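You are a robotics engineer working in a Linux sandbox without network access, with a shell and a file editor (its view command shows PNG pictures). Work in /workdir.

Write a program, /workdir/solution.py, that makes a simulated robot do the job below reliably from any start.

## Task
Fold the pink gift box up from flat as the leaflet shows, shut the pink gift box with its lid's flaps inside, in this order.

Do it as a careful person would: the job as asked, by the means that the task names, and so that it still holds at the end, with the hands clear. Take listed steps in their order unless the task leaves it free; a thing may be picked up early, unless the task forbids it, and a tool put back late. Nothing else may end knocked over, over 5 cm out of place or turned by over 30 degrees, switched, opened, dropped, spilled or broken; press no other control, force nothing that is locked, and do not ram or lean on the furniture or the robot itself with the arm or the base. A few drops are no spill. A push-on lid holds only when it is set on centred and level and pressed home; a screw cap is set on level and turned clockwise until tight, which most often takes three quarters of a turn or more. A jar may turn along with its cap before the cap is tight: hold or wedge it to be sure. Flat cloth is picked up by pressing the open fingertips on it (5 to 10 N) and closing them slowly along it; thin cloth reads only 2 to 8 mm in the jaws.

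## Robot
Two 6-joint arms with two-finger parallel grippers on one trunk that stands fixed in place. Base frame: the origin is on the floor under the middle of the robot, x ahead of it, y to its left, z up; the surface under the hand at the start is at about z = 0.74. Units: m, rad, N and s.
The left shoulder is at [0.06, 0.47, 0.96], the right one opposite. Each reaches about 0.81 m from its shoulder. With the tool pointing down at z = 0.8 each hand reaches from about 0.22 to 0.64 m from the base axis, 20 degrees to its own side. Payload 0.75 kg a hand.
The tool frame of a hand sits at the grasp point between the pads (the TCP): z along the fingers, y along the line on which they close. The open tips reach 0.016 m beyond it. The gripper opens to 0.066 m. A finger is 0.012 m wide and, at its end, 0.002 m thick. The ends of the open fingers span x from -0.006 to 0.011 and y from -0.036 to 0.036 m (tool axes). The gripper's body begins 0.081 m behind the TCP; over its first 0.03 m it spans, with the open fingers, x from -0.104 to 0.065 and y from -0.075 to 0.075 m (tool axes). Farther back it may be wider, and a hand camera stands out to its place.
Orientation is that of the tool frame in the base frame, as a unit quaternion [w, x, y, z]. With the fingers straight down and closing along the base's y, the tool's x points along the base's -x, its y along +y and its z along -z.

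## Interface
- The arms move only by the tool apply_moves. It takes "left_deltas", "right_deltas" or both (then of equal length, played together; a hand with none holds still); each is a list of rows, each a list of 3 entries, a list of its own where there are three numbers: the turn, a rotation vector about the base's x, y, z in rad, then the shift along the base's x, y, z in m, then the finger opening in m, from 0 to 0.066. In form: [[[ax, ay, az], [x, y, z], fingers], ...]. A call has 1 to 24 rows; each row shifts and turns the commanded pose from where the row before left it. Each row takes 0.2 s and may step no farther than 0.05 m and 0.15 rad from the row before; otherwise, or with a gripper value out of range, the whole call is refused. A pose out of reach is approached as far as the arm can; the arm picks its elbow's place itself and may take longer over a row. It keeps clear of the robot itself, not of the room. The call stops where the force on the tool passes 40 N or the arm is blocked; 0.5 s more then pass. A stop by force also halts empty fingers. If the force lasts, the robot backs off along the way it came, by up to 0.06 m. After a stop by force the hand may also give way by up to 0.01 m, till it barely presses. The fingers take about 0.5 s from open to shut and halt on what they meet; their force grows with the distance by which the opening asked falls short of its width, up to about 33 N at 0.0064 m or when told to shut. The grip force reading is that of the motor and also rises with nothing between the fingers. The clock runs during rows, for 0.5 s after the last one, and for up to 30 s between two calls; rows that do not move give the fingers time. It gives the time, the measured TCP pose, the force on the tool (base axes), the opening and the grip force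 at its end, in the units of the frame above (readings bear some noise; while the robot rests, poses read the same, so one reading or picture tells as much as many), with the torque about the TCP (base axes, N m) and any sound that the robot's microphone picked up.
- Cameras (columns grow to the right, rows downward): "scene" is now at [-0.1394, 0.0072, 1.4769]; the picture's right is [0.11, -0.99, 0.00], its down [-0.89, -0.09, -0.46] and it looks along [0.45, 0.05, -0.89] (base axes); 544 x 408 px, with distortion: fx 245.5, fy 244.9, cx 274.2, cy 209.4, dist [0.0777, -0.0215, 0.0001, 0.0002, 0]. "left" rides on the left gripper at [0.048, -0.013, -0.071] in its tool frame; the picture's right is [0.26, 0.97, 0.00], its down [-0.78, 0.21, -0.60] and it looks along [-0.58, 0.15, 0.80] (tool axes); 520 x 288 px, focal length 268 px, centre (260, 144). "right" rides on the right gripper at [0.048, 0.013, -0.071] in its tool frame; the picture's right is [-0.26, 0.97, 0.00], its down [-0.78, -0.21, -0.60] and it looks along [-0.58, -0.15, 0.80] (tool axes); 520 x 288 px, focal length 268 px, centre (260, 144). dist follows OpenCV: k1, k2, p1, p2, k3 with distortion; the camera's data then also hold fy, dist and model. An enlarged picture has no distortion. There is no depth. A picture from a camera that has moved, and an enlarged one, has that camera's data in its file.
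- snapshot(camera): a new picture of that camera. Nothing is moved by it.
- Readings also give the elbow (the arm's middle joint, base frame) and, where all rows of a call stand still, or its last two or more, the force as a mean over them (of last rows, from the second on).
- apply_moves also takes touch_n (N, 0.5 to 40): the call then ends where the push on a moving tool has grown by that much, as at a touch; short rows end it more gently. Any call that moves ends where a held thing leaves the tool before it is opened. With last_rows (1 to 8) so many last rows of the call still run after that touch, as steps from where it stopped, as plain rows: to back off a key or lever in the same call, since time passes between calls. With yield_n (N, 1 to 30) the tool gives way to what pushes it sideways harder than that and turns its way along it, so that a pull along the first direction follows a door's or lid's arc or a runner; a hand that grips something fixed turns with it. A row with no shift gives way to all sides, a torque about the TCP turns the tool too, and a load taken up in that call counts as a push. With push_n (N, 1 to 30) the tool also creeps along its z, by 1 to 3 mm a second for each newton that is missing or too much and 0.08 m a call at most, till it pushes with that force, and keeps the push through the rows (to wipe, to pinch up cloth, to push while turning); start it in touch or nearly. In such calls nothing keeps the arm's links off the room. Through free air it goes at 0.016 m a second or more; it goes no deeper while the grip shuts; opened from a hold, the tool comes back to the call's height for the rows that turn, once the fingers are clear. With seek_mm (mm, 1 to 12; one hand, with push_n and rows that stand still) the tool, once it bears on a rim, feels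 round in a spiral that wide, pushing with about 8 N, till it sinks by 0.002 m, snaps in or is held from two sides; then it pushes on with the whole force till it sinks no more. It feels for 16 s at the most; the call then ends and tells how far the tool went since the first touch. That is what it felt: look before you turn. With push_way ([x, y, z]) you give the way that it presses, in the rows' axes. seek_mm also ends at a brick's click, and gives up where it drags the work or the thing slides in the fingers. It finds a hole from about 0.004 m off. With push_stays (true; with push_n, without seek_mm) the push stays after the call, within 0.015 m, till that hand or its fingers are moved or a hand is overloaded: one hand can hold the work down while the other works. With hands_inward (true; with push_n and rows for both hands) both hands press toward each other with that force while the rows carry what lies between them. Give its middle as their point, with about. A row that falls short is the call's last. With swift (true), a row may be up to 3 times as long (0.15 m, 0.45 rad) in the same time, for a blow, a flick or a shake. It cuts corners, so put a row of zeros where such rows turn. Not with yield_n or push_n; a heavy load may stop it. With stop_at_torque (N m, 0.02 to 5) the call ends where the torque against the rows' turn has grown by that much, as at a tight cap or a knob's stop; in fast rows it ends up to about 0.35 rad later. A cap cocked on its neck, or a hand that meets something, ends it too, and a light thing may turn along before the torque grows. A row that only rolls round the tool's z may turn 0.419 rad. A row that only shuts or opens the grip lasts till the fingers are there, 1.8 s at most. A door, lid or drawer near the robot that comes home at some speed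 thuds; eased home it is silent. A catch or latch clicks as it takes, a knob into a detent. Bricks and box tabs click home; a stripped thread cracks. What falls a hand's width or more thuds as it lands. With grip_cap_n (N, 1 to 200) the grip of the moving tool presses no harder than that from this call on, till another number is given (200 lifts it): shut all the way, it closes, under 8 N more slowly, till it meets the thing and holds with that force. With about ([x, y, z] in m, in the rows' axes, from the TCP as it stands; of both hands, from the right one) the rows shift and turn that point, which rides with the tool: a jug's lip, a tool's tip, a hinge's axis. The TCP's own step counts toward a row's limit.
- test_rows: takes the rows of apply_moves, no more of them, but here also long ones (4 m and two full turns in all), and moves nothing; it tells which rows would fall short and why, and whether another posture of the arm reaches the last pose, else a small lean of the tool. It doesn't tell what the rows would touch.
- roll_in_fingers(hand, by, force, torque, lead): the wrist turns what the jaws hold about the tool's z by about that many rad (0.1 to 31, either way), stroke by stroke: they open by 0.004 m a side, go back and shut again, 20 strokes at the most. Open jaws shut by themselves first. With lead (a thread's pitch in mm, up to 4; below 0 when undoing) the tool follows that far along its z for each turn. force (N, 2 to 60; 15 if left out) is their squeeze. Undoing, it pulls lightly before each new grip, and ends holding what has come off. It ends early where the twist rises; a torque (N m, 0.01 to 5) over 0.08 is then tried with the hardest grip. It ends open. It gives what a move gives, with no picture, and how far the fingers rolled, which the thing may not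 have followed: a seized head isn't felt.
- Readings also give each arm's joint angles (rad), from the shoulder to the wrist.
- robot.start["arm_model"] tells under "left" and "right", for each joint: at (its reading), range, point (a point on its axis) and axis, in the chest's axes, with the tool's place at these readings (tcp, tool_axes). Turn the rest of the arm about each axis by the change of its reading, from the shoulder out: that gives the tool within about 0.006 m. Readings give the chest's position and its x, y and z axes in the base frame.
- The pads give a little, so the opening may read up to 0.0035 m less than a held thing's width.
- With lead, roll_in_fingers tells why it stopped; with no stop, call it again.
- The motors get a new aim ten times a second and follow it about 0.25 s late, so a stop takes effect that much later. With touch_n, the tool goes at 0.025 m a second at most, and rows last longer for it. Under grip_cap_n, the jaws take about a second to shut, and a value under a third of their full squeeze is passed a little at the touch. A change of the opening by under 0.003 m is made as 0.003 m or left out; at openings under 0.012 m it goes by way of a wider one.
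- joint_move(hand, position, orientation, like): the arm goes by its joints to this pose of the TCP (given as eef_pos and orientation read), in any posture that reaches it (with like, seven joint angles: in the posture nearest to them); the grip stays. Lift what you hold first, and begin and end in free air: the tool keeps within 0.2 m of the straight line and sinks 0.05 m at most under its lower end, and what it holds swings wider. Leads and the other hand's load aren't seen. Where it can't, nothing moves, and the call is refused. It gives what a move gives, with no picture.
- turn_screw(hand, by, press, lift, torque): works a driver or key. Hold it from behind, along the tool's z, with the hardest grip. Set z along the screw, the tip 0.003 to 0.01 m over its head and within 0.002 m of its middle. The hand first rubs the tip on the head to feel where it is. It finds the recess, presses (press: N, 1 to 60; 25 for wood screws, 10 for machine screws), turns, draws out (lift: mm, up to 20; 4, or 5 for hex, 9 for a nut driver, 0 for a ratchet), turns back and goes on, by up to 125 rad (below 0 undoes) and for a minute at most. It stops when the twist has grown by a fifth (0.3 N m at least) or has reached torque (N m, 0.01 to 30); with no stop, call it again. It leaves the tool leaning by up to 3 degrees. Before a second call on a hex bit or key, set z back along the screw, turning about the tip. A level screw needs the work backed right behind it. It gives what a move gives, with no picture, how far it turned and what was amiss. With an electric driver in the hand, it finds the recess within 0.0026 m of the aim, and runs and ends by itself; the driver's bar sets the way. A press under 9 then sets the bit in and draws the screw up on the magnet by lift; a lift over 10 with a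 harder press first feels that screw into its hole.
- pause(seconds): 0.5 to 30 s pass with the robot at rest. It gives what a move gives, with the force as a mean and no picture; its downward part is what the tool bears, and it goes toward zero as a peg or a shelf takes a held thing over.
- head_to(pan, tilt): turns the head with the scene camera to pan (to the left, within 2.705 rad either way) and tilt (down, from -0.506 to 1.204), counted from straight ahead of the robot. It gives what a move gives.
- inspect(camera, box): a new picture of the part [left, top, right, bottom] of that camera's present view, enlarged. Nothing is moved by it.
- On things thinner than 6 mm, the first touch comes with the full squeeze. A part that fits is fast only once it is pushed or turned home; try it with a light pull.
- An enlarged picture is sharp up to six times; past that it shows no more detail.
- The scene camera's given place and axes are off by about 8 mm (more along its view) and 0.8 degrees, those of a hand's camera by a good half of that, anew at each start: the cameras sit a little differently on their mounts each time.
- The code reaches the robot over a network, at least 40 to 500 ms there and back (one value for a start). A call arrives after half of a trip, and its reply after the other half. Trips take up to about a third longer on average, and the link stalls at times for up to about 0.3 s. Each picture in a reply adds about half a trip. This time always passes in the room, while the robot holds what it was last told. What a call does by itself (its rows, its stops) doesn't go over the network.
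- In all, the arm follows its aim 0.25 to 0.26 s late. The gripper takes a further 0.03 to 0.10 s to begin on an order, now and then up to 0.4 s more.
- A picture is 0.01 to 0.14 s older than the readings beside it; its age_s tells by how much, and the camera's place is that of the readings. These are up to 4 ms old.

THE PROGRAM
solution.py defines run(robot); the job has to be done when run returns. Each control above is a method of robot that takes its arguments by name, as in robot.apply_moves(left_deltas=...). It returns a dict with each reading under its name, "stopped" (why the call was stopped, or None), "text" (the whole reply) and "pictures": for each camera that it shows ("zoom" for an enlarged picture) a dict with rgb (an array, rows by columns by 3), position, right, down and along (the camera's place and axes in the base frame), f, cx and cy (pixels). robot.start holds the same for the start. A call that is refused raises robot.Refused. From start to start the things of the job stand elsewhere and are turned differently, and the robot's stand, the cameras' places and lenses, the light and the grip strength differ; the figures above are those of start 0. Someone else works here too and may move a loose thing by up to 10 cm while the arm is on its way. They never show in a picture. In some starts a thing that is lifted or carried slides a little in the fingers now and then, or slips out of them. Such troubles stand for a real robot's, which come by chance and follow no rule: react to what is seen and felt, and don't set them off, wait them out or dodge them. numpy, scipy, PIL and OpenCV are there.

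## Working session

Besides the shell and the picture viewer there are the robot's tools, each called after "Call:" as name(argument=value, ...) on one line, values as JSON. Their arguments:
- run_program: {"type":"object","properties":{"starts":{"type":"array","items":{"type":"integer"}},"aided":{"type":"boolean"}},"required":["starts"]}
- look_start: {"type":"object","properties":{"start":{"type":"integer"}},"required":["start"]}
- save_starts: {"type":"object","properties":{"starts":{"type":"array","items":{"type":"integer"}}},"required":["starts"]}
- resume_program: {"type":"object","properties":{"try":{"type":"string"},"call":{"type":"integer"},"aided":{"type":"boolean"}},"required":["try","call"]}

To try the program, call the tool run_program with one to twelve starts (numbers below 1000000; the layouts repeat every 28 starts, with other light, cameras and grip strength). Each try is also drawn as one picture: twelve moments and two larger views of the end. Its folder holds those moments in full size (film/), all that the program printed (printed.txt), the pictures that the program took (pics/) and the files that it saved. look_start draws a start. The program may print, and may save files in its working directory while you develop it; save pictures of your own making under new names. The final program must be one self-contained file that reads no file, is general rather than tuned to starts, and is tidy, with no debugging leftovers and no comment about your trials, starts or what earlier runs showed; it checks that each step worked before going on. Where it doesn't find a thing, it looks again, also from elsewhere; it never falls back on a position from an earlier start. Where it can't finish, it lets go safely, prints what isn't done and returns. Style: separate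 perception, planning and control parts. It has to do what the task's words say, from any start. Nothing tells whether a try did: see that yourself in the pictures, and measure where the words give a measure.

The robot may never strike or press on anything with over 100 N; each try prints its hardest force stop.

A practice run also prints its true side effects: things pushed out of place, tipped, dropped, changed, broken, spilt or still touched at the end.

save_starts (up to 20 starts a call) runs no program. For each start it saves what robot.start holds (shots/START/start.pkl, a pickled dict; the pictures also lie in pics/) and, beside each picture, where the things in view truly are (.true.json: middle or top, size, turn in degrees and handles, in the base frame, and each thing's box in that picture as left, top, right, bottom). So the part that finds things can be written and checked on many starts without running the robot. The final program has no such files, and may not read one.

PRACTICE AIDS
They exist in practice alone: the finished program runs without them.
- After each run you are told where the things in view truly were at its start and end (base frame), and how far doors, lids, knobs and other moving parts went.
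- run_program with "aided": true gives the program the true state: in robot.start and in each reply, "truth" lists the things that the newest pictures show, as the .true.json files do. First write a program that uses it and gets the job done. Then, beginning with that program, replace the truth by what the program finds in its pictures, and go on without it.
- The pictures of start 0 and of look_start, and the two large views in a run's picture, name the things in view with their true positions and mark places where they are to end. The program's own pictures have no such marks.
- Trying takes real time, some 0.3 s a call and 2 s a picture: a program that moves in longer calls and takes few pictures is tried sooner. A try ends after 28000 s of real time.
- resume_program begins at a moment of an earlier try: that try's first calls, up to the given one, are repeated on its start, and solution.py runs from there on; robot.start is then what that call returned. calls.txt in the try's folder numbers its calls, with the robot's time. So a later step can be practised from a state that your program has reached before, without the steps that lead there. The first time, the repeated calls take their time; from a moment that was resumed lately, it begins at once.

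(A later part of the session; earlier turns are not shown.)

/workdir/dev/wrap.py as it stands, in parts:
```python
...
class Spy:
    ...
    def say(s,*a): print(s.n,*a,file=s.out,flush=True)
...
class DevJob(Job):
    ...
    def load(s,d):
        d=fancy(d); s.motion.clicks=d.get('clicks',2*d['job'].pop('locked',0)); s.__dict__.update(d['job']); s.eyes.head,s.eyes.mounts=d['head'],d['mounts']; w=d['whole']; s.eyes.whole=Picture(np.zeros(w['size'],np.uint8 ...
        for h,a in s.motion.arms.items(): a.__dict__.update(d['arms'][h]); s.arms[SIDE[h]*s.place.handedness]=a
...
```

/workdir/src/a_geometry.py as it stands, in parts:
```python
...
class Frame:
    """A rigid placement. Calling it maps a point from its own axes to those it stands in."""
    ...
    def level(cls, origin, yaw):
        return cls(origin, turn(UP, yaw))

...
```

```bash
cd /workdir && cat src/b_vision.py
```

```text
# ======================================================================== perception

Picture = namedtuple('Picture', 'rgb focal centre camera')
Outline = namedtuple('Outline', 'marks pixels inward weight')
Sighting = namedtuple('Sighting', 'place folds matched share')

MARKS = np.vstack([panel.marks for panel in PANELS])
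MARK_WAYS = np.vstack([panel.ways for panel in PANELS])
MARK_PANEL = np.concatenate([[k] * len(panel.marks) for k, panel in enumerate(PANELS)])


def disc(radius):
    return cv2.getStructuringElement(cv2.MORPH_ELLIPSE, (2 * radius + 1, 2 * radius + 1))


def sample(image, pixels, order=1):
    return map_coordinates(image, [pixels[..., 1], pixels[..., 0]], order=order, mode='nearest')


def largest_patch(mask):
    """The pixels of the largest connected patch of a mask."""
    count, labels, stats, _ = cv2.connectedComponentsWithStats(mask.astype(np.uint8))
    if count < 2:
        raise Mishap('a picture does not show what it should')
    return np.argwhere(labels == 1 + stats[1:, cv2.CC_STAT_AREA].argmax())[:, ::-1]


def project(picture, points, camera=None):
    seen = (camera or picture.camera).inverse()(points)
    return picture.centre + picture.focal * seen[..., :2] / np.maximum(seen[..., 2:], 1)


class View:
    """A picture, sorted into pink card, the table's red rim and the robot's dark body."""

    def __init__(self, picture):
        rgb, self.focal, self.centre, self.camera = picture
        rgb = cv2.GaussianBlur(rgb.astype(np.float32), (0, 0), 0.7)
        self.grey = rgb.mean(2)
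        red, blue = ((rgb[..., k] - rgb[..., 1]) / (self.grey + 10) for k in (0, 2))
        self.rim = (red > 0.5) & (blue < 0.02)
        off_rim = cv2.dilate(self.rim.astype(np.uint8), disc(2)) == 0
        sure = (red > 0.17) & off_rim & (self.grey > 60)
        level = np.percentile(red[sure], 30) if sure.sum() > 300 else 0.27
        self.card = np.clip((red - level) / 0.26 + 1.04, 0, 1) * off_rim
        dark = (self.grey < 0.5 * np.percentile(self.grey, 85)) & (self.card < 0.7) & (red > level - 0.42)
        body = cv2.morphologyEx((dark & off_rim).astype(np.uint8), cv2.MORPH_OPEN, disc(4))
        hidden = cv2.dilate(cv2.morphologyEx(body, cv2.MORPH_CLOSE, disc(5)), disc(4))
        hidden[[0, 1, -2, -1]] = hidden[:, [0, 1, -2, -1]] = 1
        self.hidden = hidden.astype(np.float32)

    def rays(self, pixels):
        flat = (pixels - self.centre) / self.focal
        return np.c_[flat, np.ones(len(flat))] @ self.camera.axes.T

    def on_level(self, pixels, z):
        rays = self.rays(pixels)
        return self.camera.origin + rays * ((z - self.camera.origin[2]) / rays[:, 2:])


class Shape:
    """The modelled box with given crease angles, in its own axes."""

    def __init__(self, folds):
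        self.frames = unfold(folds)
        axes = np.array([self.frames[panel.name].axes for panel in PANELS])[MARK_PANEL]
        origins = np.array([self.frames[panel.name].origin for panel in PANELS])[MARK_PANEL]
        self.points = np.einsum('nij,nj->ni', axes, MARKS) + origins
        self.ways = np.einsum('nij,nj->ni', axes, MARK_WAYS)

    def cast(self, eye, rays):
        """For each ray: whether it first meets a pink face (cut edges are grey), and how far off."""
        depth, pink = np.full(len(rays), np.inf), np.zeros(len(rays), bool)
        for panel in PANELS:
            frame = self.frames[panel.name]
            planes = panel.planes @ frame.axes.T
            rate = planes @ rays.T + 1e-12
            reach = (panel.offsets - planes @ (eye - frame.origin))[:, None] / rate
            entries = np.where(rate < 0, reach, -np.inf)
            entry = entries.max(0)
            hit = (entry < np.where(rate > 0, reach, np.inf).min(0)) & (entry > 0) & (entry < depth)
            depth[hit], pink[hit] = entry[hit], panel.pink[entries[:, hit].argmax(0)]
        return pink, depth

    def outline(self, view, place, with_hidden=False):
        """The borders of pink that the view should show of the box at this place."""
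        points = place(self.points)
        pixels, depth = project(view, points), view.camera.inverse()(points)[:, 2]
        marks = np.flatnonzero((depth > 30) & (with_hidden | (sample(view.hidden, pixels) < 0.5)))
        pixels = pixels[marks]
        along = project(view, place(self.points + self.ways)[marks]) - pixels
        scale = np.linalg.norm(along, axis=1) + 1e-9
        across = along[:, ::-1] * [-1, 1] / scale[:, None]
        rays = view.rays(np.vstack([pixels + 1.2 * across, pixels - 1.2 * across])) @ place.axes
        pink, far = (v.reshape(2, -1) for v in self.cast(place.inverse()(view.camera.origin), rays))
        keep = (pink[0] != pink[1]) & (far.min(0) > depth[marks] - 6)
        inward = across * np.where(pink[0], 1, -1)[:, None]
        marks, pixels, inward, spacing = marks[keep], pixels[keep], inward[keep], 5 * scale[keep]
        off, beside = (np.abs(pixels @ way.T - (pixels * way).sum(1)) for way in (inward, inward[:, ::-1] * [-1, 1]))
        twins = ((off < 2) & (beside < spacing / 2) & (inward @ inward.T > 0.9)).sum(1)
        return Outline(marks, pixels, inward, np.minimum(spacing / 6, 1.5) / np.maximum(twins, 1))


def border_offsets(view, edge, reach):
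    """How far inward of each modelled border the nearest seen one lies (inf where none does)."""
    steps = np.arange(-reach - 2, reach + 3)
    probes = edge.pixels[:, None] + steps[:, None] * edge.inward[:, None]
    card = sample(view.card, probes)
    before, after = card[:, :-1], card[:, 1:]
    crossing = (before < 0.6) & (after >= 0.6) & (sample(view.hidden, probes)[:, 1:] < 0.5)
    where = np.where(crossing, steps[:-1] + (0.6 - before) / np.maximum(after - before, 1e-6), np.inf)
    nearest = where[np.arange(len(where)), np.abs(where).argmin(1)]
    return np.where(np.abs(nearest) <= reach, nearest, np.inf)


def seen_borders(view, place, shape, reach):
    """The modelled borders that have a seen one within reach, moved onto it."""
    edge = shape.outline(view, place)
    offsets = border_offsets(view, edge, reach)
    found = np.isfinite(offsets)
    marks, pixels, inward, weight = (column[found] for column in edge)
    return Outline(marks, pixels + inward * offsets[found, None], inward, weight)


def agreement(views, places, folds):
    """Borders that the pictures bear out, less those that they lack."""
    shape, total = Shape(folds), 0.0
    for view, place in zip(views, places):
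        edge = shape.outline(view, place)
        total += edge.weight @ (np.exp(-(border_offsets(view, edge, 6) / 3.5) ** 2) - 0.4)
    return total


def borne_out(views, places, folds):
    """For each panel: how much of its outline the views bear out, and how much of it they should show."""
    shape, matched, expected = Shape(folds), 0, 0
    for view, place in zip(views, places):
        edge = shape.outline(view, place)
        found = np.isfinite(border_offsets(view, edge, 2))
        matched += np.bincount(MARK_PANEL[edge.marks], edge.weight * found, len(PANELS))
        expected += np.bincount(MARK_PANEL[edge.marks], edge.weight, len(PANELS))
    return matched, expected


def sighting(views, places, folds):
    matched, expected = (part.sum() for part in borne_out(views, places, folds))
    return Sighting(places[0], folds, matched, (matched + 0.1) / (expected + 1))


def settle(views, borders, model, x, reach):
    """One robust least-squares step of a model toward seen borders.

    The model maps x, whose entries count in expected errors, to the box's place as each view has
    it and to the crease angles.
    """
    def misses(at):
        places, folds = model(at)
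        points = Shape(folds).points
        return np.concatenate([((project(view, place(points[seen.marks])) - seen.pixels) * seen.inward).sum(1)
                               for view, place, seen in zip(views, places, borders)])

    unit, miss = np.eye(len(x)), misses(x)
    slope = np.array([(misses(x + 1e-3 * way) - miss) * 1e3 for way in unit]).T
    step, soft = np.zeros(len(x)), float(reach)
    for _ in range(6):
        weight = np.concatenate([seen.weight for seen in borders]) / (1 + ((miss + slope @ step) / soft) ** 2) ** 2 / 6
        step = -np.linalg.solve(slope.T * weight @ slope + unit, slope.T @ (weight * miss) + x)
        soft = max(soft / 1.6, reach / 4, 1.2)
    return x + step


def align(views, model, x, reaches):
    """Fit a model (see settle) to the views, pairing borders over ever shorter reaches."""
    for reach in reaches:
        places, folds = model(x)
        shape = Shape(folds)
        x = settle(views, [seen_borders(view, place, shape, reach) for view, place in zip(views, places)],
                   model, x, reach)
    return x


def nudge(x, shift, swing):
    return Frame(x[:3] * shift, from_vector(x[3:6] * swing))


def refine(views, place, folds, doubt, reaches=(8, 5, 3, 3)):
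    """Fit the box's place on the table and its creases, each as far as it is in doubt.

    The first view's camera is trusted; the others may be turned a little.
    """
    def model(x):
        moved = place @ Frame.level((x[0] * 8, x[1] * 8, 0), x[2] * 3)
        bent = {name: folds[name] + doubt[name] * dx for name, dx in zip(doubt, x[3:])}
        turns = x[3 + len(doubt):].reshape(-1, 3)
        return [moved] + [view.camera @ Frame(ZERO, from_vector(0.4 * dx)) @ view.camera.inverse() @ moved
                          for view, dx in zip(views[1:], turns)], {**folds, **bent}

    return model(align(views, model, np.zeros(len(doubt) + 3 * len(views)), reaches))


def search(view, place, folds, span, swing, grain):
    """The place on a grid round the given one where the box's outline fits the view best."""
    shape, pixel = Shape(folds), length(view.camera.origin - place.origin) / view.focal
    edge = shape.outline(view, place, with_hidden=True)
    points, probe = shape.points[edge.marks[::2]], edge.inward[::2] * 0.6 * grain / pixel
    card = cv2.GaussianBlur(view.card, (0, 0), 0.5 * grain / pixel)
    steps = np.arange(-span, span + 1, grain)
    shifts = np.array([(x, y, 0) for x in steps for y in steps])
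    best = []
    for yaw in np.arange(-swing, swing + 0.1, grain / 3):
        turned = place @ Frame.about(EY * 60, UP, yaw)
        pixels = project(view, turned(points) + shifts[:, None])
        contrast = sample(card, pixels + probe, 0) - sample(card, pixels - probe, 0)
        scores = (contrast * (1 - sample(view.hidden, pixels, 0))).sum(1)
        best.append((scores.max(), Frame(turned.origin + shifts[scores.argmax()], turned.axes)))
    return max(best, key=lambda option: option[0])[1]


def locate(view, place, folds, anywhere=False):
    """Find a box of known shape in one view, close to a place or anywhere round it."""
    if anywhere:
        place = search(view, place, folds, 144, 48, 12)
    return sighting([view], *refine([view], search(view, place, folds, 21, 6, 3), folds, {}))


def fit_blank(view, place, reaches):
    """The flat blank's place as a view has it whose camera is not yet calibrated."""
    pivot = Frame(view.camera(UP * 120))

    def model(x):
        return [pivot @ nudge(x, 10, 3) @ pivot.inverse() @ place], FLAT

    return sighting([view], *model(align([view], model, np.zeros(6), reaches)))


def find_blank(view):
    """The flat blank, whichever way round it lies."""
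    patch = largest_patch(cv2.morphologyEx((view.card > 0.6).astype(np.uint8), cv2.MORPH_CLOSE, disc(1)))
    middle = view.on_level(patch, TABLE_Z).mean(0)
    places = [search(view, Frame.level(middle, yaw) @ Frame(-EY * 55), FLAT, 72, 48, 9) for yaw in (0, 90, 180, 270)]
    places = [place if place.axes[0, 0] > 0 else place @ Frame(ZERO, np.diag([-1, 1, 1])) for place in places]
    return max((fit_blank(view, place, (12, 8, 5, 3, 3))._replace(place=place) for place in places),
               key=lambda seen: seen.matched)


def seek(views, places, folds, names, margin):
    """Try these creases over their whole range; they change only where that fits better by the margin."""
    angles = np.arange(-4.0, 125, 4) if len(names) == 1 else np.arange(0.0, 110, 9)
    options = [{**folds, **dict(zip(names, option))} for option in product(angles, repeat=len(names))]
    scores = [agreement(views, places, option) for option in options]
    return options[np.argmax(scores)] if max(scores) > agreement(views, places, folds) + margin else folds


def read_creases(views, place, folds, doubtful):
    """Fit place and creases to several views, seeking the doubtful creases and any that are not where they were."""
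    doubt = {name: 5 if name in doubtful else 2.5 for name in folds if name != 'base' and 'tab' not in name}
    places, _ = refine(views, place, folds, {})
    chained = [(panel.parent, panel.name) for panel in PANELS if {panel.parent, panel.name} <= set(doubtful)]
    for names in chained + 2 * [(name,) for name in doubtful]:
        folds = seek(views, places, folds, names, 3)
    for panel, matched, expected in zip(PANELS, *borne_out(views, places, folds)):
        if panel.name in doubt and matched < 0.4 * expected - 2:
            folds = seek(views, places, folds, [panel.name], 0.4 * expected + 2)
    return sighting(views, *refine(views, places[0], folds, doubt))


def table_edge(view, z):
    """How far ahead of the robot the table begins, from the upper border of its red rim."""
    rim = cv2.morphologyEx(view.rim.astype(np.uint8), cv2.MORPH_OPEN, np.ones((3, 9), np.uint8))
    columns = np.flatnonzero(rim.any(0))
    if len(columns) < 40:
        raise Mishap("the table's edge is not in sight")
    return float(np.median(view.on_level(np.c_[columns, rim.argmax(0)[columns] - 0.5], z)[:, 0]))


def fingertip_corners(views, hand):
    """The four corners of the open fingertips, in the pictures of that hand's own camera."""
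    grey = np.percentile([view.grey for view in views], 85, axis=0)
    zoom, width = 3, grey.shape[1]
    grey = cv2.resize(grey, None, fx=zoom, fy=zoom, interpolation=cv2.INTER_CUBIC)[:, ::SIDE[hand]]
    corners = []
    for (left, right, top, bottom), ways in (((110, 225, 20, 135), ((1, -1), (1, 0.3))),
                                             ((300, 410, 65, 175), ((0, -1), (-1, -0.1)))):
        part = grey[zoom * top:zoom * bottom, zoom * left:zoom * right]
        dark = part < 0.55 * np.percentile(part, 10) + 0.45 * np.percentile(part, 65)
        finger = largest_patch(cv2.morphologyEx(dark.astype(np.uint8), cv2.MORPH_OPEN, disc(2)))
        corners += [(finger[np.argsort(finger @ way)[-5:]].mean(0) - 1) / zoom + (left, top) for way in ways]
    return np.array(corners) if hand == LEFT else np.array(corners) * [-1, 1] + [width - 1, 0]


def camera_shift(hand, views, tool):
    """How far a hand's camera truly sits from its stated place, in its own axes.

    tool: the tool frame when the first of the views was taken.
    """
    seen = fingertip_corners(views, hand)
    corners = tool([(x, side * SIDE[hand] * y, TIP[2]) for side in (-1, 1)
                    for x, y in ((TIP[0] + TIP_HALF_WIDTH, OPEN / 2 + 0.4), (TIP[0] - TIP_HALF_WIDTH, OPEN / 2))])

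    def misses(shift):
        return np.r_[(project(views[0], corners, views[0].camera @ Frame(shift)) - seen).ravel(), shift / 6]

    return Frame(least_squares(misses, ZERO, loss='soft_l1').x)


Calibration = namedtuple('Calibration', 'place offsets mounts head share')
JOINT_DOUBT = np.array([0.7, 0.5, 0.5, 2.5, 2.5, 2.5])


def calibrate(scene, shots, place):
    """Fit the joints' offsets and the cameras' mounts to views of the flat blank.

    shots: for each hand, a list of its camera's view and the joint angles read with it.
    """
    shape, views, borders, shifts = Shape(FLAT), [scene], [], {}
    for hand in HANDS:
        shifts[hand] = camera_shift(hand, [view for view, _ in shots[hand]], tool_frame(hand, shots[hand][0][1]))
        views += [view for view, _ in shots[hand]]
    for view in views:
        own = fit_blank(view, place, (45, 35, 25, 18, 12, 8, 5, 3, 3))
        seen = seen_borders(view, own.place, shape, 2)
        borders.append(seen._replace(weight=seen.weight * own.share ** 3))

    def state(x):
        return Calibration(place @ Frame.level(x[:3] * (20, 20, 1), x[3] * 2),
                           dict(zip(HANDS, x[4:16].reshape(2, 6) * JOINT_DOUBT)),
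                           {hand: shifts[hand] @ nudge(dx, 0.5, 0.5) for hand, dx in zip(HANDS, x[16:28].reshape(2, 6))},
                           nudge(x[28:], 10, 1), None)

    def model(x):
        true = state(x)
        cameras = [scene.camera @ true.head] + [
            hand_camera(hand, view.camera, joints, true.offsets[hand], true.mounts[hand])
            for hand in HANDS for view, joints in shots[hand]]
        return [view.camera @ camera.inverse() @ true.place for view, camera in zip(views, cameras)], FLAT

    x = np.zeros(34)
    for reach in (60, 20, 8, 4):
        x = settle(views, borders, model, x, reach)
    x = align(views, model, x, (8, 4))
    return state(x)._replace(share=sighting(views, *model(x)).share)


def hand_camera(hand, stated, joints, offsets, mount):
    """Where a hand's camera truly is, given where the joints' readings put it."""
    return tool_frame(hand, joints + offsets) @ tool_frame(hand, joints).inverse() @ stated @ mount


class Eyes:
    """Takes pictures and gives them the cameras' true places, as far as these are known."""

    def __init__(self, robot):
        self.robot, self.head, self.mounts = robot, Frame(), dict.fromkeys(HANDS, Frame())
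        self.whole = None

    @staticmethod
    def unpack(picture):
        axes = Rotation.from_matrix(np.c_[picture['right'], picture['down'], picture['along']]).as_matrix()
        return Picture(picture['rgb'], picture['f'], np.array([picture['cx'], picture['cy']]) - 0.5,
                       Frame(np.array(picture['position']) * 1000, axes))

    def turn_head(self, pan):
        self.robot.head_to(pan=np.radians(pan), tilt=np.radians(52))
        self.robot.pause(seconds=0.5)
        self.whole = self.unpack(self.robot.snapshot(camera='scene')['pictures']['scene'])

    def scene(self, middle, half_width):
        """An enlarged view of the head's camera round a point."""
        size = np.array(self.whole.rgb.shape[1::-1])
        half = np.array([1, 0.75]) * self.whole.focal * half_width / self.whole.camera.inverse()(middle)[2]
        centre = np.clip(project(self.whole, middle), half, size - half)
        box = [int(round(v)) for v in (*(centre - half), *(centre + half))]
        picture = self.unpack(self.robot.inspect(camera='scene', box=box)['pictures']['zoom'])
        return View(picture._replace(camera=picture.camera @ self.head))

    def box(self, place, folds, margin=55):
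        """A view of the head's camera that takes in the whole box."""
        points = place(Shape(folds).points)
        low, high = points.min(0), points.max(0)
        return self.scene((low + high) / 2, max(high[1] - low[1], 250) / 2 + margin)

    def hand(self, arm):
        picture = self.unpack(self.robot.snapshot(camera=arm.hand)['pictures'][arm.hand])
        return View(picture._replace(
            camera=hand_camera(arm.hand, picture.camera, arm.motors, arm.offsets, self.mounts[arm.hand])))
```

```bash
cd /workdir && python3 - <<'EOF'
import pickle,glob
out={}
for f in sorted(glob.glob('runs/08[267]_start*/log.pkl')):
    L=pickle.load(open(f,'rb'))
    b=[e['belief'] for e in L if 'belief' in e][-1]
    import numpy as np
    out[int(f.split('start')[1].split('/')[0])%28]=int(round(np.linalg.det(b[1])))
print(dict(sorted(out.items())))
EOF
cat > dev/shove.py <<'EOF'

_come=DevJob.come; _rng=np.random.default_rng()
def come(s,hand,pose,above=12):
    n=s.spy.__dict__.get('shoves',0)
    if n<4 and not any(a.holding or np.any(a.push) for a in s.arms.values()) and _rng.random()<0.2:
        s.spy.shoves=n+1; d=np.array([_rng.uniform(-25,45),_rng.choice([-1,1])*_rng.uniform(40,95),0]); yaw=_rng.uniform(-15,15)
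        s.spy.say('SHOVE',d,'%.0f'%yaw); s.place=s.place@Frame.level(d,yaw)
    _come(s,hand,pose,above)
DevJob.come=come
EOF
dev/mk x=shove.py; awk 'length>120{print FILENAME":"FNR": "length}' src/*.py
```

```text
{1: 1, 2: -1, 3: 1, 4: 1, 5: 1, 6: 1, 7: 1, 8: 1, 9: 1, 10: 1, 11: 1, 12: 1, 13: 1, 14: 1, 15: 1, 16: 1, 17: -1, 18: 1, 19: 1}
src/b_vision.py:329: 121
```

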